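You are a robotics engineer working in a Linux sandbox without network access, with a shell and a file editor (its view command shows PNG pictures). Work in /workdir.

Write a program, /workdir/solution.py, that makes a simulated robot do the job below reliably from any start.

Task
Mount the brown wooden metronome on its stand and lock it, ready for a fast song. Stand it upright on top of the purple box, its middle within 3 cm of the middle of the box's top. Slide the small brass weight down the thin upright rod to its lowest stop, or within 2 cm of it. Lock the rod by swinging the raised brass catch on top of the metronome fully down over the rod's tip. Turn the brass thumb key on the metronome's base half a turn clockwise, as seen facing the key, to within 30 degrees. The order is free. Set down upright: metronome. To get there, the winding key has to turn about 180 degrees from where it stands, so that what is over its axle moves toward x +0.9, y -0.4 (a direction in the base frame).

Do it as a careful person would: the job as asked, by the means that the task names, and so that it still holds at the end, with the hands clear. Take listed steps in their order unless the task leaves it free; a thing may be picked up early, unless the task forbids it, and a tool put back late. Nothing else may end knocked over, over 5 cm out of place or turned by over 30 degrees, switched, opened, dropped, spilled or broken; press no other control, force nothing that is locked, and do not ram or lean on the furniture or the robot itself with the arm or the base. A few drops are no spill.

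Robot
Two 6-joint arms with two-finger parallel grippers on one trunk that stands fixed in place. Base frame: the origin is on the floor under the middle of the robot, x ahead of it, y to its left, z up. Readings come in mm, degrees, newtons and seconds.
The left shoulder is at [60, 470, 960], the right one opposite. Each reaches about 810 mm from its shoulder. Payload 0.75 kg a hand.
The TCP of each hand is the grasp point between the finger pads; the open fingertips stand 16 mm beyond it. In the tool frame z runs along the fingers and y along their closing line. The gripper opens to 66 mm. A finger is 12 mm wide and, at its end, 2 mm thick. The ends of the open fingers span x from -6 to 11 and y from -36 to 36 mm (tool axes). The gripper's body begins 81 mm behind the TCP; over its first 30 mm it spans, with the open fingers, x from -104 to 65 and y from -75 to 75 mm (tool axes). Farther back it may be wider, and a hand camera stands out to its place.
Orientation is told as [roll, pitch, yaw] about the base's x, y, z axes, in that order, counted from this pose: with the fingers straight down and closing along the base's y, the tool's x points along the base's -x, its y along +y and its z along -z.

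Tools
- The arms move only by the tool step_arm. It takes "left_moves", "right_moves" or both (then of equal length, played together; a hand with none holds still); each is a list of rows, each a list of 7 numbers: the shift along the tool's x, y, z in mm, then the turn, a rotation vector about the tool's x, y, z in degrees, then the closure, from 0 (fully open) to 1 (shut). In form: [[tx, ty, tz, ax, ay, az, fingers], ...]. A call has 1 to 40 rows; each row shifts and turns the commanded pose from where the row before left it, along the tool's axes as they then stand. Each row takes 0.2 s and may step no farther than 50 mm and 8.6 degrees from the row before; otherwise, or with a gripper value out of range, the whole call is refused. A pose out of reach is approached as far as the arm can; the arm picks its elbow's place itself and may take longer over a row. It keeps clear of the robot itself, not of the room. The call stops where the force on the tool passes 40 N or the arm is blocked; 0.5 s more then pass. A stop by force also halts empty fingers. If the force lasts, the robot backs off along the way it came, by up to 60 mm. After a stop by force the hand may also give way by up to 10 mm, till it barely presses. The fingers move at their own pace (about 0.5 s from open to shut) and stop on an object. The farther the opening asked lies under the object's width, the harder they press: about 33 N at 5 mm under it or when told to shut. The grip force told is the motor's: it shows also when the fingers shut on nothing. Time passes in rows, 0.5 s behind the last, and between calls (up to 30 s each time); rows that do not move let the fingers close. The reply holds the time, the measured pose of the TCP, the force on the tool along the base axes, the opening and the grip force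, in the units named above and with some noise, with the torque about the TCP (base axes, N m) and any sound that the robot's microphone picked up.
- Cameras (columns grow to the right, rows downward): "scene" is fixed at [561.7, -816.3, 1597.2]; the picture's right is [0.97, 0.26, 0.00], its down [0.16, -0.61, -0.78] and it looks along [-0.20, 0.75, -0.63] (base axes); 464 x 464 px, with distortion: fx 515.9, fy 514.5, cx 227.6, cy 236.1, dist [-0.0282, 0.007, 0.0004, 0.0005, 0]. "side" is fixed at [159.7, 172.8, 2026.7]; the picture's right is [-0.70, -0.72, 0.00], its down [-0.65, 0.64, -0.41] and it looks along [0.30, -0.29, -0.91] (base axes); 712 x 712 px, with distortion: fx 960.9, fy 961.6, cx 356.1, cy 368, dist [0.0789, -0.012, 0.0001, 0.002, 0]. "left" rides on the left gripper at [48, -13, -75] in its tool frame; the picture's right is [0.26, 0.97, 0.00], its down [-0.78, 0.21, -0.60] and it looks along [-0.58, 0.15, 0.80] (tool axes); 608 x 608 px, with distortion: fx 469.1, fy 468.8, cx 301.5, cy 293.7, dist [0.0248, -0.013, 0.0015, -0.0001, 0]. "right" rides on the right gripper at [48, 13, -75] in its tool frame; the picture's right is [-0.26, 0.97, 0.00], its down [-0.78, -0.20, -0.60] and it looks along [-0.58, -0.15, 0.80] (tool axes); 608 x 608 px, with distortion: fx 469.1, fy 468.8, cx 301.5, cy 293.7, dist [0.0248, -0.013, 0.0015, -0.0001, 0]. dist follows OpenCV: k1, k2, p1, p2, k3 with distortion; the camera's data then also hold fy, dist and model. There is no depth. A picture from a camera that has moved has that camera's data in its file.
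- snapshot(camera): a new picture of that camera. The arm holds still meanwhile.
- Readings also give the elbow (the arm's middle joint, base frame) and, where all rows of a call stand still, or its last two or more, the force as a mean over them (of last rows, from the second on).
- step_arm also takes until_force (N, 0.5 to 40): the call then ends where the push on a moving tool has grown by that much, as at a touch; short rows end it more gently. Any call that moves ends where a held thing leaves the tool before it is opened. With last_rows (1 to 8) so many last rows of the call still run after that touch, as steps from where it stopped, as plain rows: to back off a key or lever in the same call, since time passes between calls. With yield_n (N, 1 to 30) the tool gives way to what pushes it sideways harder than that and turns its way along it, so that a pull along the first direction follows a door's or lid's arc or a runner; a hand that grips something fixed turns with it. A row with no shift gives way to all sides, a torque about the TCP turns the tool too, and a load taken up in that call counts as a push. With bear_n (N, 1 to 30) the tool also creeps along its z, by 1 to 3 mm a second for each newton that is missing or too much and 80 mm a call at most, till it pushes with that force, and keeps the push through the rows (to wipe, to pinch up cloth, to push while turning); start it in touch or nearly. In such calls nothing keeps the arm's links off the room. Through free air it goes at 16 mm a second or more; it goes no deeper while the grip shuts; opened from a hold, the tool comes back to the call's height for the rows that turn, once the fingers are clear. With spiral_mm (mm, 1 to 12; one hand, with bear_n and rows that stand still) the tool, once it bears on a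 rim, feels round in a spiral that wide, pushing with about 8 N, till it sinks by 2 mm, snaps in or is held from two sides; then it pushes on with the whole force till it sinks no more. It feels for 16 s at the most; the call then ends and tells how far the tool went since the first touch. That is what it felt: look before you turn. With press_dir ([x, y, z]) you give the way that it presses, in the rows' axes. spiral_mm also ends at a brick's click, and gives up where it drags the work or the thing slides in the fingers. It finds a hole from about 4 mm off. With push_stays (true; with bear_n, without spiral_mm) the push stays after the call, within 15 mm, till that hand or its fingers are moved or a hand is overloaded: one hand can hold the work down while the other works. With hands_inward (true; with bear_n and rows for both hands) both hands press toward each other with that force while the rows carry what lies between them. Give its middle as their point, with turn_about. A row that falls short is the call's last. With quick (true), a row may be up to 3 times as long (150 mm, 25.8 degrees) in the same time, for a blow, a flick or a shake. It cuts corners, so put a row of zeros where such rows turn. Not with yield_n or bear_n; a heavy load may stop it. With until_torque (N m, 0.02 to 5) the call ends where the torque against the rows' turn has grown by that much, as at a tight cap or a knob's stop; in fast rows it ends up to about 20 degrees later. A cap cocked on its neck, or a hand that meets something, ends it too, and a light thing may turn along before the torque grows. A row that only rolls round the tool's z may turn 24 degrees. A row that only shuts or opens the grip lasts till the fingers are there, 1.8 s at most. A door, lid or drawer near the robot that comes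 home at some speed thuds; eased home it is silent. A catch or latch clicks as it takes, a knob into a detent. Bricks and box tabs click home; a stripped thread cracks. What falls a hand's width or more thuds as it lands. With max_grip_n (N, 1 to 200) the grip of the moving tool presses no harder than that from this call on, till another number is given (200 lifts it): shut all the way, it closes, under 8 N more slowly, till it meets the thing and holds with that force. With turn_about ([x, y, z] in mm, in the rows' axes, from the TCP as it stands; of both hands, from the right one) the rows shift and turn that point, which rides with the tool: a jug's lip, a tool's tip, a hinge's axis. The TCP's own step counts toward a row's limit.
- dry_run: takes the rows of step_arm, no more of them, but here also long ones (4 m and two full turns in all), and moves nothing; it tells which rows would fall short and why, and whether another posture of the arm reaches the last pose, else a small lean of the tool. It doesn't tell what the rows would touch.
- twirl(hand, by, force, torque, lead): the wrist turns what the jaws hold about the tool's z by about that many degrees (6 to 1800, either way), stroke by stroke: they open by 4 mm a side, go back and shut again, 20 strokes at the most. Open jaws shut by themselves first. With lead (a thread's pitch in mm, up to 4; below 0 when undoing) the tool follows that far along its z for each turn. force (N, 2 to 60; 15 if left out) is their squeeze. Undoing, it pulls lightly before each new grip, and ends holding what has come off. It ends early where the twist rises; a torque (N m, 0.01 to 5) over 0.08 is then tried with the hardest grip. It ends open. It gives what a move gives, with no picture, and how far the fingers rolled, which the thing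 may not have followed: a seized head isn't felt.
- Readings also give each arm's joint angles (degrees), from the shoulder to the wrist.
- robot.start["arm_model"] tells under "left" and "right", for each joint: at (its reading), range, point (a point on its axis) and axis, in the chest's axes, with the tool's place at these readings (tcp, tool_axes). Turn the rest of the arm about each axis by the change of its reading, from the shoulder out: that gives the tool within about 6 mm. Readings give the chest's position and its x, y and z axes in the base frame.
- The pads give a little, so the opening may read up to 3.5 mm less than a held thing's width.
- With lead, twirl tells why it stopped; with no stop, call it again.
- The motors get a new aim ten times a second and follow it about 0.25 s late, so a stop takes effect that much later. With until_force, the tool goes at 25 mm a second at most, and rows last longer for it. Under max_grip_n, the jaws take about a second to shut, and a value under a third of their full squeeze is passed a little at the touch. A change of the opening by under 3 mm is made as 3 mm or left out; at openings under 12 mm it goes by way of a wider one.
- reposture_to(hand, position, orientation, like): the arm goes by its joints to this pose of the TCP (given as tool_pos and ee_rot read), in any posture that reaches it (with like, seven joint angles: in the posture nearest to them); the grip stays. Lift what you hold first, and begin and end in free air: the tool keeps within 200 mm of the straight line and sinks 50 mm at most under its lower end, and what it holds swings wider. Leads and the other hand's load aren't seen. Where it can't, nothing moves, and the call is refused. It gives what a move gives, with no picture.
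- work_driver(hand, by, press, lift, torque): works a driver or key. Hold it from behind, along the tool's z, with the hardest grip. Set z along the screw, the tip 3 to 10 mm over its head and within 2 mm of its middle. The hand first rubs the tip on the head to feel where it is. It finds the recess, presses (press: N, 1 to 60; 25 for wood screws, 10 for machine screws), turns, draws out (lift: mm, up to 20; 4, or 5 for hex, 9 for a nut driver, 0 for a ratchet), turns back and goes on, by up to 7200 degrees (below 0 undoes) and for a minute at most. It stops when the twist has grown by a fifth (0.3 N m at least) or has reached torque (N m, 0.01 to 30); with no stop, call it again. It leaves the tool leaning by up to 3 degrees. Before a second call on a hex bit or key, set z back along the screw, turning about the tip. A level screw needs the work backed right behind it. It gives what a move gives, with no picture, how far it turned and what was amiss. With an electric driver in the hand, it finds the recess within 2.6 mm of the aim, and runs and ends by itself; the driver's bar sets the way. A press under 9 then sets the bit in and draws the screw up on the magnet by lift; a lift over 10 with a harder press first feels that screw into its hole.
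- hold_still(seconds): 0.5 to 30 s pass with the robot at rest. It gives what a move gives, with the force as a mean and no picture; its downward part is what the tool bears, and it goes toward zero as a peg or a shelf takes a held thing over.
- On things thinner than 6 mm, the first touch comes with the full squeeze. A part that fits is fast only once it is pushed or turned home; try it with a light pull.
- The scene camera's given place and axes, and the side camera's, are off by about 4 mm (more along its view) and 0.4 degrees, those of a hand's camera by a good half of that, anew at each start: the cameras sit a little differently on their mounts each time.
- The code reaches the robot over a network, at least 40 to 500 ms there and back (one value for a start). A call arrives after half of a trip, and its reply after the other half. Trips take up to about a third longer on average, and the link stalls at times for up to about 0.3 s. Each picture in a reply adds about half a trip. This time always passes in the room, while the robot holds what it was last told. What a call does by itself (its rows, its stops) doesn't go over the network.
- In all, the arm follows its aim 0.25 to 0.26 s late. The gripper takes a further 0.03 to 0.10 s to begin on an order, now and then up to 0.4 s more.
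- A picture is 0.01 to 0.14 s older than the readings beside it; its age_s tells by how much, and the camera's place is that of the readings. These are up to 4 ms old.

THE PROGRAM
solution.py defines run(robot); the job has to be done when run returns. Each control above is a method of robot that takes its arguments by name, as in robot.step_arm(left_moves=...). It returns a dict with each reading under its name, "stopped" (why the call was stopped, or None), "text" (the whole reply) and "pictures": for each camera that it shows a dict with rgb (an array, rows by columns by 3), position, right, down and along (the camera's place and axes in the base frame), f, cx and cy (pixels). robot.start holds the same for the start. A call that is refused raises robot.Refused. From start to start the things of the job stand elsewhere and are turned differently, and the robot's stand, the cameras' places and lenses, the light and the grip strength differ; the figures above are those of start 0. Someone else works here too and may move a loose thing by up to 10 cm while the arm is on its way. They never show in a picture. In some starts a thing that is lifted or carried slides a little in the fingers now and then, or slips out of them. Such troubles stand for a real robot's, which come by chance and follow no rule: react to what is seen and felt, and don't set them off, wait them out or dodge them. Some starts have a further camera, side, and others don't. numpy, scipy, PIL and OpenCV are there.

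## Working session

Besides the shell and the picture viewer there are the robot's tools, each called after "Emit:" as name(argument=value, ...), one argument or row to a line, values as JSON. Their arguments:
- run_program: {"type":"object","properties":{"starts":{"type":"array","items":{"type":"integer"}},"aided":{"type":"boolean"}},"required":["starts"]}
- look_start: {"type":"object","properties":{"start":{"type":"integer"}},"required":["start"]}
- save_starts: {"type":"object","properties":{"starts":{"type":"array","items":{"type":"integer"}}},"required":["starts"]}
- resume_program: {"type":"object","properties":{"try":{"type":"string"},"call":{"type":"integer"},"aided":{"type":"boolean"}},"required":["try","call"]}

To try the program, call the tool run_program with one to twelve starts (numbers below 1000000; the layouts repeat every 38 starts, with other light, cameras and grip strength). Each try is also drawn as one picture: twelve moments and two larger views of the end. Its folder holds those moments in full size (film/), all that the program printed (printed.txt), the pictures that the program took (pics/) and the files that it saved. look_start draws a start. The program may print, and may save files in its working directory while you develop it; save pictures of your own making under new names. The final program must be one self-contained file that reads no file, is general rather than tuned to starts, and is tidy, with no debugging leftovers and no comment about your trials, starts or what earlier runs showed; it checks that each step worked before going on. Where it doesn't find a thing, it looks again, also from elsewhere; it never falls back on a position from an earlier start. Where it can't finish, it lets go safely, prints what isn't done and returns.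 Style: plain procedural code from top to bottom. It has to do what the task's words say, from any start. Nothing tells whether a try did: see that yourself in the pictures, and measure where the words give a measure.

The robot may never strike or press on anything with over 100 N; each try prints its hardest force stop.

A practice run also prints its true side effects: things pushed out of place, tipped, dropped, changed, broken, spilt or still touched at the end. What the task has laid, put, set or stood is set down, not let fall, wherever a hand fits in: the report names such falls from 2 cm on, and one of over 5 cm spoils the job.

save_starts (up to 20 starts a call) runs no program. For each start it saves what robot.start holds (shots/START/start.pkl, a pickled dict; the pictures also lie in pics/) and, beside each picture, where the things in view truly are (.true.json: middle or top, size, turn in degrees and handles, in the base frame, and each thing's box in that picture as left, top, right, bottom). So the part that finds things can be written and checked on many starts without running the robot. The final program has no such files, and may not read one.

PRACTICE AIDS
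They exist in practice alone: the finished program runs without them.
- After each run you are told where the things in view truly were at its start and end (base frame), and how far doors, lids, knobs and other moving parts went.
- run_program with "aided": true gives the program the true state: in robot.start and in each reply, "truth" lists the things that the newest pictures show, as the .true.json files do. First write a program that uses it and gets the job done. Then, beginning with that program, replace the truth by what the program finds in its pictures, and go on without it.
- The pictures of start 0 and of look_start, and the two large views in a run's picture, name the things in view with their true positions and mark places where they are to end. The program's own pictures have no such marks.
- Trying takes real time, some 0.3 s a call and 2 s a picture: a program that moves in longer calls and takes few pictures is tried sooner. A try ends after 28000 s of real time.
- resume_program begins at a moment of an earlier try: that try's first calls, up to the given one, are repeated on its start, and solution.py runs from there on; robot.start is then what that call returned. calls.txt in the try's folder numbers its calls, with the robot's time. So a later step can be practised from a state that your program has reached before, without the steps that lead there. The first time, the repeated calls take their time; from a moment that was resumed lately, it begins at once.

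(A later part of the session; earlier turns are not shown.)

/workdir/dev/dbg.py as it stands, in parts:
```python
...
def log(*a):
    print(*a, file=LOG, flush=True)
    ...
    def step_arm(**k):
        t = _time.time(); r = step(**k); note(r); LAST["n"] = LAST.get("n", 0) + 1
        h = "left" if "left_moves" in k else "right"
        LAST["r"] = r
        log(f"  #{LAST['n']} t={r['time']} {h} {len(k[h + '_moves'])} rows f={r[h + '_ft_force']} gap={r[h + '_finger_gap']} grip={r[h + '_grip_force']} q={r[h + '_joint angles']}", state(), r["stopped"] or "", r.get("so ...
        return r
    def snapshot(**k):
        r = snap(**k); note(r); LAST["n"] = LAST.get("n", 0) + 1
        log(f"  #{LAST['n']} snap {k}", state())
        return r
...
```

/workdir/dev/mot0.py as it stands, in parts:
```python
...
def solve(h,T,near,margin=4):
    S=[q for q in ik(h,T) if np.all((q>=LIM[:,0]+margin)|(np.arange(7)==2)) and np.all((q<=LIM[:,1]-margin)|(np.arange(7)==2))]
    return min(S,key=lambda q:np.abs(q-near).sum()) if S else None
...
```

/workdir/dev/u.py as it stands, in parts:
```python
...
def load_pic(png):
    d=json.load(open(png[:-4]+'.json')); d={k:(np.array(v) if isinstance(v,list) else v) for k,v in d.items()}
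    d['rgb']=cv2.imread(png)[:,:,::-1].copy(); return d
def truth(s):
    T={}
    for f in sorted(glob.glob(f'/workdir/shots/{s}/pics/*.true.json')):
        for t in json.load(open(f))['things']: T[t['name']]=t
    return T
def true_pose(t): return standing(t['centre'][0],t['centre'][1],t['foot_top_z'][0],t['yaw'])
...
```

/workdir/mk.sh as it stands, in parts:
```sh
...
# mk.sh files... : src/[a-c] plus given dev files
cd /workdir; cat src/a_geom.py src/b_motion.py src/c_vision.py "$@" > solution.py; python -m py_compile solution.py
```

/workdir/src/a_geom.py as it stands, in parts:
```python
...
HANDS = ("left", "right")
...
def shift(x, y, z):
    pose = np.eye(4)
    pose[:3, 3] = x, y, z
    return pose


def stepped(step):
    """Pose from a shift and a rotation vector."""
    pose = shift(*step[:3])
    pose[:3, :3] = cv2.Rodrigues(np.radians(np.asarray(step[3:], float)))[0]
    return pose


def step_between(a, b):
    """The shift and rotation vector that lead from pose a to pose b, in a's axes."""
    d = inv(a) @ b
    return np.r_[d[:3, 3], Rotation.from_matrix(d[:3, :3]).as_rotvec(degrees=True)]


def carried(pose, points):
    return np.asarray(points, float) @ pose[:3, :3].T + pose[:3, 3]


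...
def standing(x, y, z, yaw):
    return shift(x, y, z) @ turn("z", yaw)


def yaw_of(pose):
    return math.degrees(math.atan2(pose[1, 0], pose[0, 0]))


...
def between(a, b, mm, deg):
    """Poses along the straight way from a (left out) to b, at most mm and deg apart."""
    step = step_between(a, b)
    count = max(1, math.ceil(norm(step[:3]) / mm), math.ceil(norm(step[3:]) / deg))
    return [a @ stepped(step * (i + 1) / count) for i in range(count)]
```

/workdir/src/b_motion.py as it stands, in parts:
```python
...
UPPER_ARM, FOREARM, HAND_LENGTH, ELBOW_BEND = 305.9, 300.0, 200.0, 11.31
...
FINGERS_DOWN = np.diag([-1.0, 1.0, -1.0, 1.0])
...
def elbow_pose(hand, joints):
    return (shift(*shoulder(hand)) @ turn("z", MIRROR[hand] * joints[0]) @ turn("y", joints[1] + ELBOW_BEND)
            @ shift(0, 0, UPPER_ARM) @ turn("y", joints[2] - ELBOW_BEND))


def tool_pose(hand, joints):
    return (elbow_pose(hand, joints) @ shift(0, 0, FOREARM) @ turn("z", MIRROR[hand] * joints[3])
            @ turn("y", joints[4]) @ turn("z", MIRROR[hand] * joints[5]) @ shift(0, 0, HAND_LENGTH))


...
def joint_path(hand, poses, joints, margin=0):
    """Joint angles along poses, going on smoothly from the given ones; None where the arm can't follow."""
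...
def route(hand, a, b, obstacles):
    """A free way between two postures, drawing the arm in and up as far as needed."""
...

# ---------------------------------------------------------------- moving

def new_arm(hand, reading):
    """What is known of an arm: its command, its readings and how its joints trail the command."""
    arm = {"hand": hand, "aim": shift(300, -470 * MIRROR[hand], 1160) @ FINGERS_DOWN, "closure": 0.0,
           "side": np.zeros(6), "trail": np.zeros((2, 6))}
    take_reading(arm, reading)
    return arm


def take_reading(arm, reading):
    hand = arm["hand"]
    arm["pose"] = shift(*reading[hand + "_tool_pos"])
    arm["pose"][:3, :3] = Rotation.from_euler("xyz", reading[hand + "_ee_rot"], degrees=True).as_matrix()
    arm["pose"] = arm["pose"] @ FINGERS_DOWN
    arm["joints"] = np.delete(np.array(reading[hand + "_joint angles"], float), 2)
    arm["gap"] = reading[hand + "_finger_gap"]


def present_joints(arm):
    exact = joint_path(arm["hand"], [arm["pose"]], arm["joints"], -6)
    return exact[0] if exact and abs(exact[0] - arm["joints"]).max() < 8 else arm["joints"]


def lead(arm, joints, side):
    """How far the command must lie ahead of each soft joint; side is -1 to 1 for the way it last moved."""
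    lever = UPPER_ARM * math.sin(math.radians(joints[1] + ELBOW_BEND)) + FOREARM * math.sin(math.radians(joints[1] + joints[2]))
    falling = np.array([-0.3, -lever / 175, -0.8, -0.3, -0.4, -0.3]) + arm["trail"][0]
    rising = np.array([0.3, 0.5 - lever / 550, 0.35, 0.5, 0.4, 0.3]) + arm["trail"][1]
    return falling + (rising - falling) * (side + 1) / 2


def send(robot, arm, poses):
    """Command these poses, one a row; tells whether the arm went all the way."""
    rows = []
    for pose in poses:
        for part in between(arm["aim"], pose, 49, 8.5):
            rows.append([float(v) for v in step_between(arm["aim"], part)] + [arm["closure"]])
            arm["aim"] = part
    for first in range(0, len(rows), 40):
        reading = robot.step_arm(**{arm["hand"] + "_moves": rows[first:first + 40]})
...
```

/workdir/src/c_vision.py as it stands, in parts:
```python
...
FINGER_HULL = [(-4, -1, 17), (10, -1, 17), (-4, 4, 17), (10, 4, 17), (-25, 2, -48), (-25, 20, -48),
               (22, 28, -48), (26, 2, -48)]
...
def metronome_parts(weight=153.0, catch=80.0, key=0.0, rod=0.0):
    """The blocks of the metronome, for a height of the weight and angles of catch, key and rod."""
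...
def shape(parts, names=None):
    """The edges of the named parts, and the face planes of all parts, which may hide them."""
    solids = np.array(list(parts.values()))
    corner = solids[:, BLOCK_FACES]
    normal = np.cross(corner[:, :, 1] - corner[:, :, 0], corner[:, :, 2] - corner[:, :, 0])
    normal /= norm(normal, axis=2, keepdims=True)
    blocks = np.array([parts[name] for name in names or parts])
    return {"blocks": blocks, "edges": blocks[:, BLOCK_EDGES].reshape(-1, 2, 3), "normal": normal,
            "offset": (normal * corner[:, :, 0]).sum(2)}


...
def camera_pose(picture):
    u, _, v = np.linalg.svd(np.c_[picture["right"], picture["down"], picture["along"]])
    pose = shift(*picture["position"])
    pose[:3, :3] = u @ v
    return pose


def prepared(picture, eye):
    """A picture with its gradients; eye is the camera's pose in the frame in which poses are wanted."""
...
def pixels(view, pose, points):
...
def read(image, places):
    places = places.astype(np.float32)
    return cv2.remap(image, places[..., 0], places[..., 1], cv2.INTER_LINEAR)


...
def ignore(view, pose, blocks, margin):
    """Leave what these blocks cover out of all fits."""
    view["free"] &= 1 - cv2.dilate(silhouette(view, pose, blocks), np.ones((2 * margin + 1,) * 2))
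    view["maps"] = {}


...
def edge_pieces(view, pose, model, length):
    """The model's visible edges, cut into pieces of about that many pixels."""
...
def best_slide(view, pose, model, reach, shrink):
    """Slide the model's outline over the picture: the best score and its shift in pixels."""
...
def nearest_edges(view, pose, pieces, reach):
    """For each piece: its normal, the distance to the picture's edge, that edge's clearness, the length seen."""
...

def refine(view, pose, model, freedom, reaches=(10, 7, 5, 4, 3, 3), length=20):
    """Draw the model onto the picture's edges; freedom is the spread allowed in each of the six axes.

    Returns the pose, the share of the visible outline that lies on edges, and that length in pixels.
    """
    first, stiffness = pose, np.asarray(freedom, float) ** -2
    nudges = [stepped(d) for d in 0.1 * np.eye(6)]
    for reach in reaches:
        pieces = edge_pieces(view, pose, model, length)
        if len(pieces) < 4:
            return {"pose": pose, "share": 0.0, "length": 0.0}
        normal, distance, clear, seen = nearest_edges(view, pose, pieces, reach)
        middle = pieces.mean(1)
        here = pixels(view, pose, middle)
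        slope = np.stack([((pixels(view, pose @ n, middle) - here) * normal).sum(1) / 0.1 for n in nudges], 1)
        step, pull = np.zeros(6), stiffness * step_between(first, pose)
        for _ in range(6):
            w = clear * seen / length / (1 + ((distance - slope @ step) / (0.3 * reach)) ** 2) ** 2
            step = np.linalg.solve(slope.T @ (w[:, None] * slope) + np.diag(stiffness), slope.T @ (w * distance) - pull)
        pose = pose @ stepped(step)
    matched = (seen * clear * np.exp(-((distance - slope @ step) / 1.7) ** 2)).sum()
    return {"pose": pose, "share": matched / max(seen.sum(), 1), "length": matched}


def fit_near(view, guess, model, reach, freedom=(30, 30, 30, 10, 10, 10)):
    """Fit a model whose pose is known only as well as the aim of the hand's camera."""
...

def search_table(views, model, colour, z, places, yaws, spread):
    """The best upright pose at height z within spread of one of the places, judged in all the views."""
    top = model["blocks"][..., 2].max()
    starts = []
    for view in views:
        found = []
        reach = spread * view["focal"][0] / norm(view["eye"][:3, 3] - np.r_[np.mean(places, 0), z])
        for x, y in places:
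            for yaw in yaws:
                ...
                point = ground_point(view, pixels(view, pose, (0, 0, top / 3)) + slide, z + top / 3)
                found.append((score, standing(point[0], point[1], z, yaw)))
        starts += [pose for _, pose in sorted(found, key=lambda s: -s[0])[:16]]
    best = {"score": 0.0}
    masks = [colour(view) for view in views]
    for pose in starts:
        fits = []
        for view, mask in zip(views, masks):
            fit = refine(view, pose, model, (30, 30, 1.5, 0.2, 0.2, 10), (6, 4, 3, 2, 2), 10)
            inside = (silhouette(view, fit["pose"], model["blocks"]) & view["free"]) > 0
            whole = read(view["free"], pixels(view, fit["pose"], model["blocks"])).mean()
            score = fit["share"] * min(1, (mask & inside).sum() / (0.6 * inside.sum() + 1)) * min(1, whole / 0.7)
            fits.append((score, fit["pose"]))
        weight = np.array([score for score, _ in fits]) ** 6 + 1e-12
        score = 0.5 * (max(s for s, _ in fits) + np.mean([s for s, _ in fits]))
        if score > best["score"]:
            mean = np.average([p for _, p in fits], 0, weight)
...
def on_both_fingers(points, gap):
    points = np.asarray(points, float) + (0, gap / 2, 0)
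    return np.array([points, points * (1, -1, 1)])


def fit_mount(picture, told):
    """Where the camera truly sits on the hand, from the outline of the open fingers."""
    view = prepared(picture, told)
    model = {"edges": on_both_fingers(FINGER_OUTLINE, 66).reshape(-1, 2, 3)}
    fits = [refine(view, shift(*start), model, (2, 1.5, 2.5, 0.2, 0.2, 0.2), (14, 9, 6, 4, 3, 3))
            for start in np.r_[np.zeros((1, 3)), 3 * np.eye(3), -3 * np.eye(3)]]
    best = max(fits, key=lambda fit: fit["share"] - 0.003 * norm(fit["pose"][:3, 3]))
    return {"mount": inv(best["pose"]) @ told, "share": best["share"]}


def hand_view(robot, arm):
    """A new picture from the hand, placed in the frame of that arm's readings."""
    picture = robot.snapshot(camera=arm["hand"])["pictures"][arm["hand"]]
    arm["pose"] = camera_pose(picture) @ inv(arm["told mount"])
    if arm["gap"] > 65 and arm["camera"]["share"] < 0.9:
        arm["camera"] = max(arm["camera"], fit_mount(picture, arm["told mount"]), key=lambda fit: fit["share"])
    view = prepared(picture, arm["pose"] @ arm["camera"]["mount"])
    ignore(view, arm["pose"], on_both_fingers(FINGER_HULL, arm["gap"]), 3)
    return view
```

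```bash
cd /workdir/dev; cat > t10.py <<'EOF'
# fit every hand picture of runs/004 with the final-style code; store (start, hand, joints, last direction, true tool pose)
exec(open('u.py').read())
import re
ini=pickle.load(open('init2.pkl','rb'))[1]
M=shape(metronome_parts())
D=[]
for s in [4,13,20,26]:
    st=pickle.load(open(f'../shots/{s}/start.pkl','rb')); T=truth(s); met=true_pose(T['metronome'])
    L=pickle.load(open(f'../runs/004_start{s}/log.pkl','rb'))
    for h in HANDS:
        arm=new_arm(h,st); told=inv(arm['pose'])@camera_pose(st['pictures'][h]); mount=fit_mount(st['pictures'][h],told)['mount']
        Lh=[l for l in L if l['h']==h]
        for f in sorted(glob.glob(f'../runs/004_start{s}/pics/*_{h}.png'))[1:]:
            p=load_pic(f); pose=camera_pose(p)@inv(told)
            i=min(range(len(Lh)),key=lambda i:norm(Lh[i]['meas'][:3,3]-pose[:3,3])); l=Lh[i]
            q=np.delete(l['qm'],2); lag=np.delete(l['qc']-l['qm'],2)
            prev=np.delete(Lh[i-1]['qm'],2) if i else arm['joints']
            v=prepared(p,pose@mount); ignore(v,pose,on_both_fingers(FINGER_HULL,66),3)
            r=fit_near(v,met,M,80)
            true=met@inv(r['pose'])@pose
            q2=joint_path(h,[pose],q,-10)[0]
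            D.append(dict(s=s,h=h,q=q2,lag=lag,dq=q-prev,true=true,read=pose,share=r['share'],length=r['length'],met=met,f=f))
            qt=joint_path(h,[true],q2,-20)
            print(s,h,f"{r['share']:.2f} {r['length']:.0f}",q2.round(0),'dir',np.sign(q-prev),'err',(qt[0]-q2).round(1) if qt else None)
pickle.dump(D,open('poses.pkl','wb'))
EOF
python t10.py
```

```text
4 left 0.77 1268 [ 79.  20.  75. -50.  71. -10.] dir [ 1.  1. -1. -1. -1. -1.] err [ 1.  -1.5  1.7  1.8 -2.4  3.1]
4 left 0.78 1073 [  38.   36.   41.   30.   73. -135.] dir [-1.  1. -1.  1.  1. -1.] err [ 0.2 -3.3  4.1  1.3 -4.3  0.3]
4 left 0.75 1178 [ 72.  13.  72. -33.  75. -32.] dir [ 1. -1.  1. -1.  1.  1.] err [ 1.1 -1.4  1.   1.6 -2.1  3.2]
4 left 0.85 702 [ 40.  18. 101. -61. -37. -40.] dir [-1.  1.  1. -1. -1. -1.] err [-0.2 -2.2  4.   6.9 -4.  -3.5]
4 left 0.74 1703 [ 66.   8. 107. -26.  16.  31.] dir [ 1. -1.  1.  1.  1.  1.] err [ 0.4 -1.7  1.2  3.9 -2.9 -0.3]
4 left 0.82 1122 [ 55.   9. 103.  66.  30.   9.] dir [-1.  1. -1.  1.  1. -1.] err [ 0.3 -1.9  1.2  1.4 -3.6  2.7]
4 left 0.80 1567 [ 82.   9.  88. 136. -33. -38.] dir [ 1. -1. -1.  1. -1. -1.] err [ 1.  -1.2  0.2  1.  -4.6  2.8]
4 right 0.80 1741 [ 71.  -8.  82. -13.  73. 111.] dir [ 1.  1. -1. -1. -1.  1.] err [-1.5 -1.3 -0.1  4.4 -0.  -0.1]
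4 right 0.75 1921 [  24.  -15.   98.   11.   66. -110.] dir [-1. -1.  1.  1. -1. -1.] err [-2.6 -0.1 -0.7  4.7  0.6 -1.3]
4 right 0.77 2147 [ 81.  23.  79. -35.  86. 103.] dir [ 1.  1. -1. -1.  1.  1.] err [-1.  -1.8  1.2  4.1 -1.1  0.3]
4 right 0.79 1991 [  9.  -9.  97.  36.  87. -81.] dir [-1. -1.  1.  1.  1. -1.] err [-1.8  0.4 -1.4  3.2  1.2  0.5]
4 right 0.81 2636 [  12.  -11.  135.   56.   51. -101.] dir [ 1. -1.  1.  1. -1. -1.] err [-2.3 -1.   0.9  3.5  0.2  0.2]
4 right 0.72 1382 [  88.   -4.  122.  127.  -83. -152.] dir [ 1.  1. -1.  1. -1. -1.] err [-0.7 -1.5 -0.7  5.  -2.4 -0.5]
4 right 0.71 2239 [ 48. -29. 160.  -8. -19.   6.] dir [-1. -1.  1. -1.  1.  1.] err [-0.9 -2.4  0.5  3.1  1.3  1.6]
13 left 0.81 1538 [ 25.  14.  81.  35.  78. -80.] dir [ 1.  1. -1.  1. -1. -1.] err [ 1.6  0.3 -1.7 -4.3  1.4  3.6]
13 left 0.76 1312 [31. 18. 63. 50. 90. 12.] dir [ 1.  1. -1.  1.  1.  1.] err [ 0.9  0.8 -1.1 -2.8  0.6  1.4]
13 left 0.76 1616 [  20.   38.   61.   55.   94. -102.] dir [-1.  1. -1.  1.  1. -1.] err [ 0.6  0.1 -0.2 -2.8  0.3  1.3]
13 left 0.79 1366 [ 93.  33.  72. 115. -87. -76.] dir [ 1. -1.  1.  1. -1.  1.] err [ 0.8  1.8 -1.2 -4.  -0.7  0.7]
13 left 0.79 1636 [  76.    7.   95.  142.  -57. -114.] dir [-1. -1.  1.  1.  1. -1.] err [ 0.2 -0.  -1.4 -0.3 -1.  -2.1]
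13 left 0.80 1393 [ 56. -10.  99.  -1.  67.   0.] dir [-1. -1.  1. -1.  1.  1.] err [ 1.3 -0.8  1.7 -3.4 -1.1  1.8]
13 left 0.82 1721 [ 56.   1. 105.  -7.  34.  11.] dir [ 1.  1.  1. -1. -1.  1.] err [ 1.   0.   0.3 -3.4  0.1  1.4]
13 right 0.72 1965 [ 79.  -3. 135.  67. -42. -46.] dir [ 1.  1.  1.  1. -1. -1.] err [ 0.7 -0.8  0.1  3.  -1.9 -4.4]
13 right 0.79 2215 [  12.   31.   84.   51.   82. -114.] dir [-1.  1. -1. -1.  1. -1.] err [-0.3 -1.4  2.9  1.5 -3.  -2.9]
13 right 0.77 1607 [ 59. -19. 107. -35.  53. -44.] dir [ 1. -1.  1. -1. -1.  1.] err [ 2.   0.  -0.9 -0.7  1.1 -0.2]
13 right 0.73 2140 [ 41.  -6.  98.  22.  56. -37.] dir [-1.  1. -1.  1.  1.  1.] err [ 1.3 -0.9  0.5 -1.2 -2.   1.2]
13 right 0.74 1284 [ 29.  17.  50.  48. 106.  18.] dir [-1.  1. -1.  1.  1.  1.] err [ 0.4 -1.1  0.7  0.3 -2.  -0.7]
13 right 0.86 1595 [ 10.  28.  88.  91.  73. 155.] dir [-1.  1.  1.  1. -1.  1.] err [ 0.5 -1.6  0.7 -0.6 -2.8 -1. ]
13 right 0.76 1991 [  24.   10.  130.  101.   52. -136.] dir [ 1. -1.  1.  1. -1. -1.] err [ 0.5 -1.8  2.7  2.7 -2.9 -2.9]
20 left 0.76 2189 [56. -3. 86. -8. 66. 14.] dir [ 1.  1. -1. -1. -1.  1.] err [-0.1 -0.7  1.5  0.9 -0.6 -1.5]
20 left 0.68 2209 [ 23.   9.  99.  49.  57. -84.] dir [-1.  1.  1.  1. -1. -1.] err [-1.1 -1.8  3.9  4.9 -2.  -5.3]
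20 left 0.70 2466 [ 42.   1.  99.  15.  47. -25.] dir [ 1. -1.  1. -1. -1.  1.] err [-0.3 -0.6  0.3  1.   0.6 -1.3]
20 left 0.77 1602 [ 74.  -5. 108. -37.  51.  60.] dir [ 1. -1.  1. -1.  1.  1.] err [-0.7  0.8 -1.3  2.   2.  -2.8]
20 left 0.72 1072 [ 17.  -6. 106.  73.  76.  -4.] dir [-1. -1. -1.  1.  1. -1.] err [ 0.6 -0.5 -0.6  1.6 -1.4 -0.8]
20 left 0.75 1476 [ 74.   3. 121. 116. -36. -88.] dir [ 1.  1.  1.  1. -1. -1.] err [-0.7 -0.   0.1  2.1  0.6 -3.2]
20 left 0.72 2383 [ 60.   4. 129.  39. -27. -30.] dir [-1.  1.  1. -1.  1.  1.] err [-0.4  0.2 -0.1  3.9  0.1 -4.7]
20 right 0.78 1358 [ 68.  14.  59. -19.  63. 114.] dir [ 1.  1. -1. -1. -1.  1.] err [-0.6  2.3 -3.6 -0.7  4.9 -2.1]
20 right 0.89 1225 [  31.   11.  105. -117.  -40.   92.] dir [-1. -1.  1. -1. -1. -1.] err [-0.7  1.9 -1.7 -0.5  2.2 -2.1]
20 right 0.83 739 [ 72.  -5. 109. -70.  60.   3.] dir [ 1. -1.  1.  1.  1. -1.] err [-3.1  0.3 -1.9  0.5 -0.7 -6.4]
20 right 0.70 1217 [  66.   -3.  130. -100.   21.  114.] dir [-1.  1.  1. -1. -1.  1.] err [ 0.2  2.1 -1.1 -3.6  4.8  1.7]
20 right 0.71 1227 [  25.   38.   32. -153.  -85.   45.] dir [-1.  1. -1. -1. -1. -1.] err None
20 right 0.81 1466 [  22.   13.  105. -113.  -54.   79.] dir [-1. -1.  1.  1.  1.  1.] err [-0.3  2.4 -3.  -1.9  1.8 -0.4]
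20 right 0.76 1349 [  34.   28.   43.    9.   82. -108.] dir [ 1.  1. -1.  1.  1. -1.] err [ -0.1   5.5 -10.1  -1.4   8.8  -0.8]
26 left 0.75 1152 [ 50.   6. 101.  11.  39. -19.] dir [ 1.  1.  1.  1. -1. -1.] err [-0.1  0.4 -2.9 -1.7  4.5 -6.5]
26 left 0.80 1168 [27. 39. 42. 70. 96.  9.] dir [-1.  1. -1.  1.  1.  1.] err [ 0.6  0.8 -1.8 -2.1  0.6 -4.1]
26 left 0.75 826 [ 76.   8. 106. -71.  60.  11.] dir [ 1. -1.  1. -1. -1.  1.] err [ -0.3  -1.3  -1.6   1.3  -0.6 -10.9]
26 left 0.82 1164 [44. 11. 95. 70. 39.  6.] dir [-1.  1. -1.  1. -1. -1.] err [ 0.2 -0.5  0.8 -1.3  0.8 -6.6]
26 left 0.76 1469 [ 38.  11.  95.  41.  44. -62.] dir [-1.  1.  1. -1.  1. -1.] err [ 0.2 -0.1  0.7 -1.1 -0.2 -6.6]
26 left 0.80 1454 [ 65.  11.  85. -11.  28. 103.] dir [ 1. -1. -1. -1. -1.  1.] err [ 0.5  0.5 -1.8 -0.5  2.  -5.9]
26 left 0.79 1132 [ 54.  28.  40. -16.  82. -64.] dir [-1.  1. -1. -1.  1. -1.] err [ 0.2  0.9 -2.  -1.3  1.  -6.6]
26 right 0.73 1874 [ 43. -21. 130.   6.  37. -11.] dir [ 1. -1.  1.  1. -1. -1.] err [ 0.9 -0.8  0.5 -1.1  0.4  2.1]
26 right 0.71 1627 [ 24. -19. 121.  66.  53.   4.] dir [-1.  1. -1.  1.  1.  1.] err [ 0.7 -0.6 -0.6 -1.1  0.1  2. ]
26 right 0.79 1414 [ 80.  45.  55. -47.  92. 104.] dir [ 1.  1. -1. -1.  1.  1.] err [-0.  -0.9  0.9  0.  -0.1 -0.2]
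26 right 0.71 2412 [ 48. -14. 116.  -4.  42.   6.] dir [-1. -1.  1.  1. -1. -1.] err [ 0.3 -0.2 -0.8 -0.3  1.8  0.9]
26 right 0.81 2387 [ 11.  13.  74.  41.  89. -85.] dir [-1.  1. -1.  1.  1. -1.] err [-0.8  0.7 -0.5  0.5  1.6 -1.5]
26 right 0.79 2075 [ 86.   9. 123.  92. -67. -51.] dir [ 1. -1.  1.  1. -1.  1.] err [-0.1  0.2 -0.2 -0.9  1.1  0.9]
26 right 0.71 1498 [ 13.   1. 105.  76.  78. -12.] dir [-1. -1. -1. -1.  1.  1.] err [ 0.1 -0.7  0.2 -0.1  0.4  0.3]
```

```bash
cd /workdir/dev; cat > t11.py <<'EOF'
exec(open('u.py').read())
from scipy.optimize import least_squares
D=pickle.load(open('poses.pkl','rb'))
def jac(h,q,off=(0,0,0)):
    P=carried(tool_pose(h,q),off); return np.array([(carried(tool_pose(h,q+0.01*e),off)-P)/0.01 for e in np.eye(6)]).T*57.3/1000
for d in D:
    h,q=d['h'],d['q']; e=lambda q: carried(elbow_pose(h,q),(0,0,150))
    Je=np.array([(e(q+0.01*x)-e(q))/0.01 for x in np.eye(6)]).T*57.3/1000
    d['g']=-(jac(h,q,(-10,0,-110))[2]*9+Je[2]*9)   # gravity torque N m
    d['dir']=np.sign(d['dq'])
arms=sorted({(d['s'],d['h']) for d in D}); starts=sorted({d['s'] for d in D})
def run(terms):
    nt=len(terms)
    def unpack(x):
        A=x[:len(arms)*6].reshape(-1,6); x=x[len(arms)*6:]; Mx=x[:len(starts)*3].reshape(-1,3); x=x[len(starts)*3:]
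        Tl=x[:len(arms)*6].reshape(-1,6); x=x[len(arms)*6:]; G=x[:6*nt].reshape(nt,6); x=x[6*nt:]
        return A,Mx,Tl,G,x.reshape(len(arms),-1)
    ne=12 if 'sin' in extra else 6 if 'gain' in extra else 0
    def res(x,show=False):
        A,Mx,Tl,G,E=unpack(x); R=[]
        for d in D:
            a=arms.index((d['s'],d['h'])); m=Mx[starts.index(d['s'])]
            q=d['q']+A[a]
            for t,g in zip(terms,G): q=q+g*{'dir':d['dir'],'g':d['g'],'sg':np.tanh(d['g']/0.05),'lag':d['lag']}[t]
            if 'sin' in extra: q=q+E[a,:6]*np.sin(np.radians(d['q']))+E[a,6:]*np.cos(np.radians(d['q']))
            if 'gain' in extra: q=q+E[a]*np.radians(d['q'])
            met=d['met']@standing(m[0],m[1],0,m[2])
            T=tool_pose(d['h'],q)@stepped(Tl[a])
            obs=inv(d['true'])@d['met']@shift(0,0,120); pred=inv(T)@met@shift(0,0,120)
            r=step_between(obs,pred); R.append(r)
        R=np.array(R)
        if show: return R
        return np.r_[(R/[1,1,1,.4,.4,.4]).ravel(),A.ravel()/3,(Mx/[.4,.4,.3]).ravel(),(Tl/([1.5,1.5,1.5,1,1,1] if 'tool' in extra else [.4,.4,.4,.2,.2,.2])).ravel(),G.ravel()/3,E.ravel()/1.0]
    x=least_squares(res,np.zeros(len(arms)*(12+ne)+len(starts)*3+6*nt),loss='soft_l1',max_nfev=12).x
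    R=res(x,True); A,Mx,Tl,G,E=unpack(x)
    print(terms,extra,'rms',np.sqrt((R**2).mean(0)).round(2),'med',np.median(abs(R),0).round(2)); print(G.round(2)); 
    if '-v' in sys.argv: print(A.round(1)); print(Tl.round(1)); print(E.round(1))
    sys.stdout.flush()
k=int(sys.argv[1])
for extra,terms in [([],[]),([],['dir']),([],['g']),([],['g','sg']),(['tool'],[]),(['sin'],[]),(['gain'],[]),(['tool'],['dir','g','sg'])][k::2]: run(terms)
EOF
export OMP_NUM_THREADS=1; (python t11.py 0 > o0.txt &  python t11.py 1 > o1.txt; wait); cat o0.txt o1.txt
```

```text
[] [] rms [1.46 1.89 1.19 0.66 0.57 0.58] med [0.86 0.78 0.76 0.31 0.32 0.39]
[]
['g'] [] rms [1.15 1.66 1.08 0.64 0.56 0.57] med [0.67 0.67 0.66 0.28 0.31 0.36]
[[-0.   -0.   -0.07  0.16  0.3   1.21]]
[] ['tool'] rms [1.53 1.93 1.14 0.66 0.58 0.57] med [0.76 0.69 0.7  0.31 0.32 0.37]
[]
[] ['gain'] rms [0.93 1.4  0.78 0.69 0.56 0.58] med [0.46 0.49 0.4  0.31 0.33 0.31]
[]
['dir'] [] rms [1.22 1.66 1.15 0.64 0.57 0.56] med [0.76 0.69 0.68 0.28 0.31 0.4 ]
[[ 0.03  0.04  0.06 -0.05 -0.04 -0.03]]
['g', 'sg'] [] rms [1.24 1.71 1.14 0.63 0.56 0.57] med [0.7  0.65 0.6  0.34 0.32 0.36]
[[ 0.    0.   -0.13 -0.04  0.42  0.05]
 [ 0.   -0.37  0.62  0.1  -0.04  0.27]]
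[] ['sin'] rms [0.94 1.58 0.88 0.66 0.6  0.56] med [0.52 0.61 0.54 0.35 0.36 0.25]
[]
['dir', 'g', 'sg'] ['tool'] rms [0.98 1.49 1.12 0.59 0.54 0.55] med [0.49 0.68 0.68 0.27 0.28 0.32]
[[ 0.01  0.02  0.03 -0.04 -0.04 -0.06]
 [ 0.   -0.   -0.11  0.    0.18  0.1 ]
 [ 0.   -0.29  0.55  0.02 -0.01  0.3 ]]
```

```bash
cd /workdir; python - <<'EOF'
s=open('src/b_motion.py').read()
i=s.index('# ---------------------------------------------------------------- moving')
s=s[:i]+'''# ---------------------------------------------------------------- moving

def read_pose(hand, reading):
    pose = shift(*reading[hand + "_tool_pos"])
    pose[:3, :3] = Rotation.from_euler("xyz", reading[hand + "_ee_rot"], degrees=True).as_matrix()
    return pose @ FINGERS_DOWN


def take_pose(arm, pose):
    """Sharpen the joint readings by the steadier reading of the tool's pose."""
    exact = joint_path(arm["hand"], [pose], arm["read"], -8)
    if exact and abs(exact[0] - arm["read"]).max() < 8:
        arm["read"] = exact[0]


def take_reading(arm, reading):
    arm["read"] = np.delete(np.array(reading[arm["hand"] + "_joint angles"], float), 2)
    arm["gap"] = reading[arm["hand"] + "_finger_gap"]
    take_pose(arm, read_pose(arm["hand"], reading))


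def joints_of(arm):
    """The true joint angles: the readings plus the offsets that the hand's camera has revealed."""
    return arm["read"] + arm["offsets"]


def pose_of(arm):
    return tool_pose(arm["hand"], joints_of(arm))


def command(arm, joints):
    """The pose to ask for so that the soft joints come to rest at these angles, given the way they last moved."""
    lever = (UPPER_ARM * math.sin(math.radians(joints[1] + ELBOW_BEND))
             + FOREARM * math.sin(math.radians(joints[1] + joints[2])))
    falling = np.array([-0.3, 0.2 - lever / 175, -0.9, 0.0, -0.4, -0.3]) + arm["trail"][0]
    rising = np.array([0.1, 0.7 - lever / 550, 0.1, 0.6, 0.3, 0.3]) + arm["trail"][1]
    return tool_pose(arm["hand"], joints - arm["offsets"] + falling + (rising - falling) * (arm["side"] + 1) / 2)


def send(arm, poses):
    """Command these poses, one a row; tells whether the arm went all the way."""
    rows = []
    for pose in poses:
        for part in between(arm["aim"], pose, 49, 8.5):
            rows.append([float(v) for v in step_between(arm["aim"], part)] + [arm["closure"]])
            arm["aim"] = part
    for first in range(0, len(rows), 40):
        reading = arm["robot"].step_arm(**{arm["hand"] + "_moves": rows[first:first + 40]})
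        take_reading(arm, reading)
        if reading["stopped"]:
            print("The", arm["hand"], "arm was stopped:", reading["stopped"])
            arm["side"] = np.zeros(6)
            arm["aim"] = command(arm, joints_of(arm))
            return False
    return True


def follow(arm, path, learn=True):
    """Go along joint angles, leading each joint by its lag; in free air the lag is learnt on the way."""
    poses, last = [], joints_of(arm)
    for joints in path:
        arm["side"] = np.clip(arm["side"] + (joints - last) / 0.06, -1, 1)
        poses.append(command(arm, joints))
        last = joints
    if not send(arm, poses + poses[-1:]):
        return False
    if learn:
        miss = np.clip(last - joints_of(arm), -1, 1) * (abs(arm["side"]) > 0.99)
        miss[[3, 5]] *= abs(last[4]) > 10
        arm["trail"] += 0.7 * miss * np.array([arm["side"] < 0, arm["side"] > 0])
    return True


def glide(arm, stops, mm=12, deg=4, learn=True):
    """Go in straight lines through the poses in stops."""
    poses = [pose_of(arm)]
    for stop in stops:
        poses += between(poses[-1], stop, mm, deg)
    path = joint_path(arm["hand"], poses[1:], joints_of(arm), -2)
    return path is not None and follow(arm, path, learn)


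def settle(arm, pose, within=1.5, mm=12):
    """Go straight to a pose in free air, and correct until the readings agree."""
    for _ in range(4):
        if not glide(arm, [pose], mm):
            return False
        if norm(step_between(pose_of(arm), pose)[:3]) < within:
            break
    return True


def travel(arm, joints, obstacles):
    path = route(arm["hand"], joints_of(arm), joints, obstacles)
    return path is not None and (not path or follow(arm, path))


def set_gap(arm, gap):
    arm["closure"] = 1 - gap / 66
    return send(arm, [arm["aim"]] * 2)
'''
open('src/b_motion.py','w').write(s)

s=open('src/c_vision.py').read()
i=s.index('def refine('); j=s.index('def search_table(')
s=s[:i]+'''def refine(view, pose, model, spread, reaches=(10, 7, 5, 4, 3, 3), length=20, expected=None):
    """Draw the model onto the picture's edges; spread is the covariance of its six axes about the expected pose.

    Returns the pose with its covariance, the share of the visible outline that lies on edges, and that
    length in pixels.
    """
    expected, stiffness = pose if expected is None else expected, inv(spread)
    nudges = [stepped(d) for d in 0.1 * np.eye(6)]
    for reach in reaches:
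        pieces = edge_pieces(view, pose, model, length)
        if len(pieces) < 4:
            return {"pose": pose, "spread": spread, "share": 0.0, "length": 0.0}
        normal, distance, clear, seen = nearest_edges(view, pose, pieces, reach)
        middle = pieces.mean(1)
        here = pixels(view, pose, middle)
        slope = np.stack([((pixels(view, pose @ n, middle) - here) * normal).sum(1) / 0.1 for n in nudges], 1)
        noise = 1 + model.get("slack", 0) * view["focal"][0] / norm(carried(view["from_base"] @ pose, middle), axis=1)
        step, pull = np.zeros(6), stiffness @ step_between(expected, pose)
        for _ in range(6):
            w = clear * seen / length / (noise * (1 + ((distance - slope @ step) / (0.3 * reach * noise ** 0.5)) ** 2)) ** 2
            firmness = slope.T @ (w[:, None] * slope) + stiffness
            step = np.linalg.solve(firmness, slope.T @ (w * distance) - pull)
        pose = pose @ stepped(step)
    matched = (seen * clear * np.exp(-((distance - slope @ step) / (1.7 * noise ** 0.5)) ** 2)).sum()
    return {"pose": pose, "spread": inv(firmness), "share": matched / max(seen.sum(), 1), "length": matched}


def spreads(*deviations):
    return np.diag(np.square(deviations, dtype=float))


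def rough_poses(view, guess, model, reach):
    """The likeliest poses of a model whose outline lies within reach pixels of the guess."""
    middle = carried(view["from_base"] @ guess, model["blocks"].mean((0, 1)))
    ray = middle / norm(middle)
    starts = []
    for roll in (-6, -3, 0, 3, 6):
        for scale in (0.92, 1, 1.08):
            moved = shift(*(middle * scale)) @ stepped(np.r_[0, 0, 0, ray * roll]) @ shift(*-middle)
            score, slide = best_slide(view, view["eye"] @ moved @ view["from_base"] @ guess, model, reach, 4)
            aim = ray / max(ray[2], 0.3) + np.r_[slide / view["focal"], 0]
            swing = stepped(np.r_[0, 0, 0, np.degrees(np.cross(ray, aim / norm(aim)))])
            starts.append((score, view["eye"] @ swing @ moved @ view["from_base"] @ guess))
    return [guess] + [pose for _, pose in sorted(starts, key=lambda s: -s[0])[:5]]


'''+s[j:]
s=s.replace('refine(view, pose, model, (30, 30, 1.5, 0.2, 0.2, 10), (6, 4, 3, 2, 2), 10)','refine(view, pose, model, spreads(30, 30, 1.5, 0.2, 0.2, 10), (6, 4, 3, 2, 2), 10)')
s=s.replace('(2, 1.5, 2.5, 0.2, 0.2, 0.2), (14','spreads(2, 1.5, 2.5, 0.2, 0.2, 0.2), (14')
s=s.replace('''"offset": (normal * corner[:, :, 0]).sum(2)}''','''"offset": (normal * corner[:, :, 0]).sum(2), "slack": 0.6}''')
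i=s.index('def hand_view(')
s=s[:i]+'''def hand_view(arm):
    """A new picture from the hand, with its fingers left out."""
    picture = arm["robot"].snapshot(camera=arm["hand"])["pictures"][arm["hand"]]
    take_pose(arm, camera_pose(picture) @ inv(arm["told mount"]))
    if arm["gap"] > 65 and arm["camera"]["share"] < 0.9:
        arm["camera"] = max(arm["camera"], fit_mount(picture, arm["told mount"]), key=lambda fit: fit["share"])
    view = prepared(picture, pose_of(arm) @ arm["camera"]["mount"])
    ignore(view, pose_of(arm), on_both_fingers(FINGER_HULL, arm["gap"]), 3)
    return view


# ---------------------------------------------------------------- what is believed
# One Kalman filter holds the offsets of both arms' joint readings, the places (x, y, z, yaw) of the two
# things, and the error that the fixed cameras make in all places alike.

SLOTS = {"left": slice(0, 6), "right": slice(6, 12), "metronome": slice(12, 16), "box": slice(16, 20),
         "cameras": slice(20, 22)}
FIRST_SPREAD = spreads(*(1.0, 1.1, 1.3, 2.7, 2.0, 3.0) * 2, *(500, 500, 1, 180) * 2, 7, 7)
LOOSE = spreads(40, 40, 0, 12)


def place_of(job, name):
    return standing(*job["mean"][SLOTS[name]])


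def believe(job, name, pose, mm, deg):
    """Start afresh with a thing's place."""
    slot = SLOTS[name]
    job["mean"][slot] = *pose[:3, 3], yaw_of(pose)
    job["spread"][slot], job["spread"][:, slot] = 0, 0
    job["spread"][slot, slot] = spreads(mm, mm, 0.7, deg)


def doubt(job, name, mm, deg):
    job["spread"][SLOTS[name], SLOTS[name]] += spreads(mm, mm, 0, deg)


def believe_cameras(job, name, pose):
    """Start afresh with a place that the fixed cameras show, and that shares their error."""
    believe(job, name, pose, 4, 2)
    link = np.eye(len(job["mean"]))
    link[SLOTS[name], SLOTS["cameras"]] = np.eye(4, 2)
    job["mean"][:], job["spread"][:] = link @ job["mean"], link @ job["spread"] @ link.T


def sensitivity(job, arm, name):
    """How the thing's apparent pose depends on the filter's values, and the covariance of all other errors."""
    tool, thing, place = pose_of(arm), place_of(job, name), job["mean"][SLOTS[name]]
    slope = np.zeros((6, len(job["mean"])))
    slope[:, SLOTS[arm["hand"]]] = np.transpose(
        [step_between(thing, tool @ inv(tool_pose(arm["hand"], joints_of(arm) + d)) @ thing) for d in 0.01 * np.eye(6)])
    slope[:, SLOTS[name]] = np.transpose([step_between(thing, standing(*(place + d))) for d in 0.01 * np.eye(4)])
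    other = np.transpose([step_between(thing, tool @ stepped(d) @ inv(tool) @ thing) for d in 0.01 * np.eye(6)])
    return 100 * slope, 1e4 * other @ spreads(1.3, 1.3, 1.3, 0.4, 0.4, 0.4) @ other.T


def sight(job, arm, view, name, model):
    """Fit a thing in a hand's picture and learn from it; returns its pose as that hand sees it, or None."""
    guess, tool = place_of(job, name), pose_of(arm)
    slope, noise = sensitivity(job, arm, name)
    starts = rough_poses(view, guess, model, 100)
    fits = []
    for weight, extra in ((1.1, 0 * LOOSE), (1.0, LOOSE)):
        prior = job["spread"].copy()
        prior[SLOTS[name], SLOTS[name]] += extra
        spread = slope @ prior @ slope.T + noise
        for start in starts:
            fit = refine(view, start, model, spread, expected=guess)
            step = step_between(guess, fit["pose"])
            surprise = step @ inv(spread) @ step
            fits.append((weight * fit["length"] * fit["share"] / (1 + (surprise / 30) ** 2), fit, prior, spread, step))
    _, fit, prior, spread, step = max(fits, key=lambda f: f[0])
    if fit["share"] < 0.55 or fit["length"] < 350:
        return None
    gain = prior @ slope.T @ inv(spread)
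    job["mean"] += gain @ step
    job["spread"][:] = prior - gain @ (spread - fit["spread"]) @ gain.T
    view["eye"] = pose_of(arm) @ inv(tool) @ view["eye"]
    view["from_base"] = inv(view["eye"])
    return pose_of(arm) @ inv(tool) @ fit["pose"]
'''
open('src/c_vision.py','w').write(s)
EOF
cat > dev/t12.py <<'EOF'
# replay the filter over the random views of runs/004: prediction error before each update
exec(open('u.py').read())
D=pickle.load(open('poses.pkl','rb')); M=shape(metronome_parts())
for s in [4,13,20,26]:
    st=pickle.load(open(f'../shots/{s}/start.pkl','rb')); met=true_pose(truth(s)['metronome'])
    job={'mean':np.zeros(22),'spread':FIRST_SPREAD.copy()}
    believe_cameras(job,'metronome',met@standing(6,-7,0,1.5))
    for h in ('right','left'):
        arm={'hand':h,'offsets':job['mean'][SLOTS[h]]}; take_reading(arm,st)
        arm['told mount']=inv(read_pose(h,st))@camera_pose(st['pictures'][h]); arm['camera']=fit_mount(st['pictures'][h],arm['told mount'])
        for d in D:
            if d['s']!=s or d['h']!=h: continue
            class R: snapshot=staticmethod(lambda camera:{'pictures':{camera:load_pic(d['f'])}})
            arm['robot']=R; arm['read']=d['q']; v=hand_view(arm); before=inv(pose_of(arm))@place_of(job,'metronome'); t=time.time()
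            p=sight(job,arm,v,'metronome',M)
            if p is None: print('FAIL'); continue
            o=shift(0,0,130)
            print(s,h,'pred err',step_between(before@o,inv(pose_of(arm))@p@o).round(1),'off',arm['offsets'].round(1),'met',step_between(met,place_of(job,'metronome'))[[0,1,2,5]].round(1),round(time.time()-t,1))
EOF
cd dev; python t12.py
```

```text
4 right pred err [11.3 11.5  4.4 -0.7 -4.  -0.9] off [-0.4 -0.9 -0.3  2.8  0.3  1.9] met [ 0.3 -1.5 -0.  -0.6] 0.3
4 right pred err [-6.4  2.4  2.   0.3  0.2  0.3] off [-0.5  0.  -1.   2.4  0.   2.2] met [ 0.5  3.4 -0.1 -0.8] 0.4
4 right pred err [-1.2 -0.5  6.3  1.  -0.8 -0.4] off [-0.8  0.2 -1.   3.2 -0.3  1.2] met [-0.8  5.8 -0.2 -0.4] 0.4
4 right pred err [-0.4  0.7  0.4  0.2 -0.3  0.1] off [-0.8  0.3 -1.1  3.2 -0.2  1.3] met [-0.6  6.1 -0.3 -0.5] 0.3
4 right pred err [ 0.5  2.7  3.4  0.3 -0.1  0. ] off [-0.7  0.2 -0.7  3.1 -0.6  1.4] met [-0.5  6.7 -0.5 -0.5] 0.4
4 right pred err [-3.3  4.2  3.7  0.6 -0.3  0.5] off [-0.8 -0.  -0.4  3.3 -0.8  1.3] met [-1.   6.5 -0.5 -0.4] 0.4
4 right pred err [ 0.4 -0.   2.6  0.4 -0.   0.1] off [-0.8 -0.1 -0.3  3.3 -0.8  1.2] met [-1.1  6.3 -0.6 -0.4] 0.4
4 left pred err [ 8.8 12.9 -1.9  4.3 -1.2  0.9] off [ 0.  -1.3  0.3  3.5 -1.7  0.4] met [-0.2  5.8 -0.6 -0.5] 0.3
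4 left pred err [ -5.3 -19.1   8.3  -0.7   0.6  -1. ] off [-0.3 -0.8  0.5  2.6 -2.7  0.6] met [ 4.6 -6.5 -0.5 -0.3] 0.3
4 left pred err [ 0.1 10.3 -2.9  0.5  0.5 -0.8] off [-0.4 -0.9  0.7  2.4 -3.2  0.9] met [ 6.7  3.5 -0.5 -1. ] 0.3
4 left pred err [-3.1 -1.4 -1.4 -0.   0.3  0.1] off [-0.4 -0.7  0.2  2.6 -2.9  0.7] met [ 6.6  3.  -0.5 -0.8] 0.4
4 left pred err [ 1.9  2.4 -0.9  0.1  0.   0.7] off [-0.4 -0.6  0.1  2.6 -2.8  0.7] met [ 7.9  3.9 -0.5 -0.3] 0.4
4 left pred err [-1.4 -5.  -0.3  0.   0.2 -0.6] off [-0.5 -0.6  0.2  2.6 -3.1  0.6] met [ 8.5  3.2 -0.6 -0.4] 0.4
4 left pred err [-0.2 -1.1 -4.   0.1  0.5 -0.1] off [-0.5 -0.5  0.   2.5 -3.1  0.7] met [ 8.9  2.4 -0.5 -0.5] 0.3
13 right pred err [-4.4 17.9 -6.7  2.3  1.2  0. ] off [-0.7 -0.2  0.3  0.2 -1.3 -2.3] met [ 4.9 -1.1 -0.   0.5] 0.3
13 right pred err [-5.5 -2.6 -1.7 -0.4  0.1  0.4] off [-0.4 -0.1  0.3  0.7 -1.8 -2.3] met [ 4.2 -2.7 -0.1  0.3] 0.3
13 right pred err [ 1.3 -3.2 -3.  -0.1  0.3 -0.3] off [-0.4 -0.   0.1  0.8 -2.  -2.3] met [ 5.6 -2.5 -0.2  0.3] 0.3
13 right pred err [ 1.2 -0.2 -0.8 -0.1 -0.2  0.3] off [-0.4 -0.1  0.1  0.8 -2.  -2.2] met [ 5.8 -2.5 -0.2  0.4] 0.4
13 right pred err [ 2.3  1.   0.5  0.2 -0.4 -0. ] off [-0.3 -0.1  0.2  0.8 -2.  -2.1] met [ 5.8 -2.5 -0.3  0.3] 0.3
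13 right pred err [ 0.3 -0.3 -1.8 -0.3 -0.4 -0.1] off [-0.3 -0.1  0.2  0.8 -2.  -2. ] met [ 5.7 -2.5 -0.3  0.3] 0.3
13 right pred err [ 0.9  0.8  0.6 -0.1 -0.2  0.1] off [-0.3 -0.2  0.3  0.8 -2.  -2. ] met [ 5.9 -2.4 -0.4  0.3] 0.3
13 left pred err [-6.5 -3.5 13.8 -1.9  1.  -0.1] off [-0.   0.3  0.2 -2.  -0.   0.5] met [ 5.2 -1.1 -0.4  0.4] 0.3
13 left pred err [ 0.2  1.  -0.2 -0.2  0.4  0.2] off [ 0.2  0.3  0.  -2.4  0.1  0.8] met [ 5.  -0.4 -0.4  0.5] 0.3
13 left pred err [-0.9  0.5  0.3 -0.3  0.1 -0. ] off [ 0.2  0.2  0.1 -2.5  0.   1. ] met [ 4.7  0.2 -0.4  0.5] 0.3
13 left pred err [ 0.4  5.1 -2.2 -0.1  0.2  0.2] off [ 0.1  0.2 -0.1 -2.7  0.4  0.8] met [ 5.   1.5 -0.6  0.4] 0.3
13 left pred err [ 2.1 -1.8  0.1 -0.5  0.1  0.1] off [ 0.1  0.2 -0.1 -2.7  0.3  0.8] met [ 5.2  0.9 -0.7  0.4] 0.3
13 left pred err [ 0.9 -0.6  1.1 -0.2  0.1  0.1] off [ 0.1  0.2 -0.  -2.7  0.3  0.7] met [ 5.3  0.9 -0.7  0.4] 0.4
13 left pred err [ 1.5 -0.4  0.8 -0.1  0.2  0.2] off [ 0.2  0.2 -0.  -2.7  0.3  0.7] met [ 5.3  0.9 -0.7  0.4] 0.5
20 right pred err [ 9.9 -8.4  5.5 -3.6 -1.8 -0.8] off [-0.1  0.1  0.   0.   2.6 -3. ] met [ 8.2 -0.5 -0.1  1.8] 0.3
20 right pred err [ 2.1  5.3  5.5 -0.7  0.5 -0.8] off [ 0.3  0.6 -0.4 -1.2  3.  -1.1] met [ 8.6  1.9 -0.1  0.4] 0.4
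20 right pred err [ 1.  -0.3 -1.6  0.2 -0.2 -1.6] off [ 0.3  0.7 -0.6 -1.4  3.1 -1. ] met [ 9.2  0.8 -0.1 -1.2] 0.3
20 right pred err [ 0.3  0.4  0.2  0.  -0.1  0.7] off [ 0.3  0.6 -0.5 -1.4  3.1 -1. ] met [ 9.5  1.2 -0.  -0.6] 0.4
20 right pred err [-1.6  3.6 -2.2 -0.   0.2  0.1] off [ 0.4  0.3 -0.1 -1.4  3.2 -0.8] met [ 8.8  4.3 -0.1 -0.8] 0.3
20 right pred err [0.1 0.6 0.1 0.  0.2 0.2] off [ 0.4  0.2 -0.  -1.4  3.2 -0.8] met [ 8.8  4.8 -0.1 -0.7] 0.4
20 right pred err [ 0.1 -1.1 -0.5 -0.3  0.2  0.1] off [ 0.4  0.2  0.1 -1.4  3.3 -0.7] met [ 9.   4.7 -0.2 -0.7] 0.3
20 left pred err [-14.1  -9.2   6.1   0.2   0.9   1.9] off [ 0.4 -0.4  0.7  1.3  0.4 -2. ] met [ 5.1  5.9 -0.1 -1. ] 0.4
20 left pred err [-0.2  5.8 -6.5 -0.6 -1.1 -0.5] off [-0.3 -0.2  0.4  2.3  0.2 -3.4] met [ 1.5  6.8 -0.2 -1.5] 0.5
20 left pred err [-0.3 -0.7 -1.4 -0.1 -0.1  0. ] off [-0.3 -0.2  0.4  2.2  0.2 -3.4] met [ 1.4  6.8 -0.2 -1.5] 0.4
20 left pred err [ 1.2  2.3 -2.3  0.5 -0.2 -0.2] off [-0.4 -0.2  0.3  2.1  0.5 -3.4] met [ 1.7  6.5 -0.2 -1.5] 0.3
20 left pred err [ 0.2 -2.4 -2.4 -0.4 -0.2  0.2] off [-0.4 -0.2  0.1  2.2  0.6 -3.5] met [ 1.7  6.5 -0.2 -1.5] 0.3
20 left pred err [ 0.1 -2.7  0.4  0.   0.   0.4] off [-0.4  0.  -0.1  2.2  0.7 -3.5] met [ 1.2  6.8 -0.2 -1.5] 0.4
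20 left pred err [ 0.3 -0.9  1.6  0.1  0.1  0.2] off [-0.4  0.1 -0.1  2.2  0.8 -3.6] met [ 1.2  6.9 -0.2 -1.5] 0.5
26 right pred err [-1.9  9.5  0.8 -0.  -0.1 -0.9] off [-0.3 -0.2  0.3 -0.   0.   0.2] met [ 5.5 -1.   0.   0.2] 0.4
26 right pred err [ 0.9 -2.9 -5.7 -0.4  0.5 -0.6] off [-0.5 -0.4  0.   0.4  0.8 -0.5] met [ 4.2 -1.3  0.   0.3] 0.4
26 right pred err [-1.6 -2.8 -1.5 -0.5  0.1 -0.9] off [-0.4 -0.9  0.5  0.3  0.4 -0.3] met [ 2.9 -3.1  0.  -0. ] 0.4
26 right pred err [-1.3  0.4  0.   0.1  0.   0.2] off [-0.4 -0.8  0.4  0.3  0.5 -0.3] met [ 3.  -2.9  0.   0. ] 0.5
26 right pred err [-2.2  3.3  5.8  0.9 -0.4  0.1] off [-0.4 -0.3 -0.1 -0.1  0.6  0. ] met [ 4.1 -1.7 -0.1 -0.1] 0.5
26 right pred err [ 0.  -5.5  1.7 -0.3 -0.4 -0.7] off [-0.4 -0.1 -0.4 -0.2  0.9  0.1] met [ 4.  -2.   0.1 -0.2] 0.4
26 right pred err [-0.8  0.2 -1.1 -0.1  0.1  0.1] off [-0.4 -0.1 -0.4 -0.1  1.   0.1] met [ 4.  -1.9  0.  -0.2] 0.5
26 left pred err [11.1 15.5 -3.1 -3.5  3.5  6.4] off [ 0.2 -0.4 -0.3 -1.8  1.  -5.9] met [0.2 1.  0.  0.3] 0.3
26 left pred err [-2.7  1.1  6.7 -0.7 -1.  -1.1] off [ 0.5 -0.4  0.3 -2.3 -0.1 -4.9] met [-0.1  1.2 -0.   0.4] 0.3
26 left pred err [ 1.4  1.1  0.8 -0.  -0.1  0.2] off [ 0.5 -0.4  0.4 -2.3 -0.2 -5. ] met [ 0.2  1.  -0.   0.4] 0.2
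26 left pred err [ 1.4  1.3  1.2  0.1 -0.3  0.2] off [ 0.6 -0.5  0.5 -2.3 -0.2 -4.8] met [-0.2  1.2 -0.   0.4] 0.4
26 left pred err [ 0.2 -0.8  1.4 -0.1 -0.1 -0. ] off [ 0.6 -0.5  0.5 -2.4 -0.2 -4.8] met [-0.2  1.2 -0.   0.4] 0.3
26 left pred err [ 1.   1.8  2.  -0.  -0.4  0.1] off [ 0.6 -0.3  0.4 -2.3 -0.1 -4.8] met [ 0.1  1.  -0.1  0.4] 0.4
26 left pred err [ 1.3  0.5  0.1  0.1 -0.2  0.2] off [ 0.6 -0.3  0.4 -2.2 -0.1 -4.9] met [ 0.2  0.9 -0.1  0.4] 0.3
```

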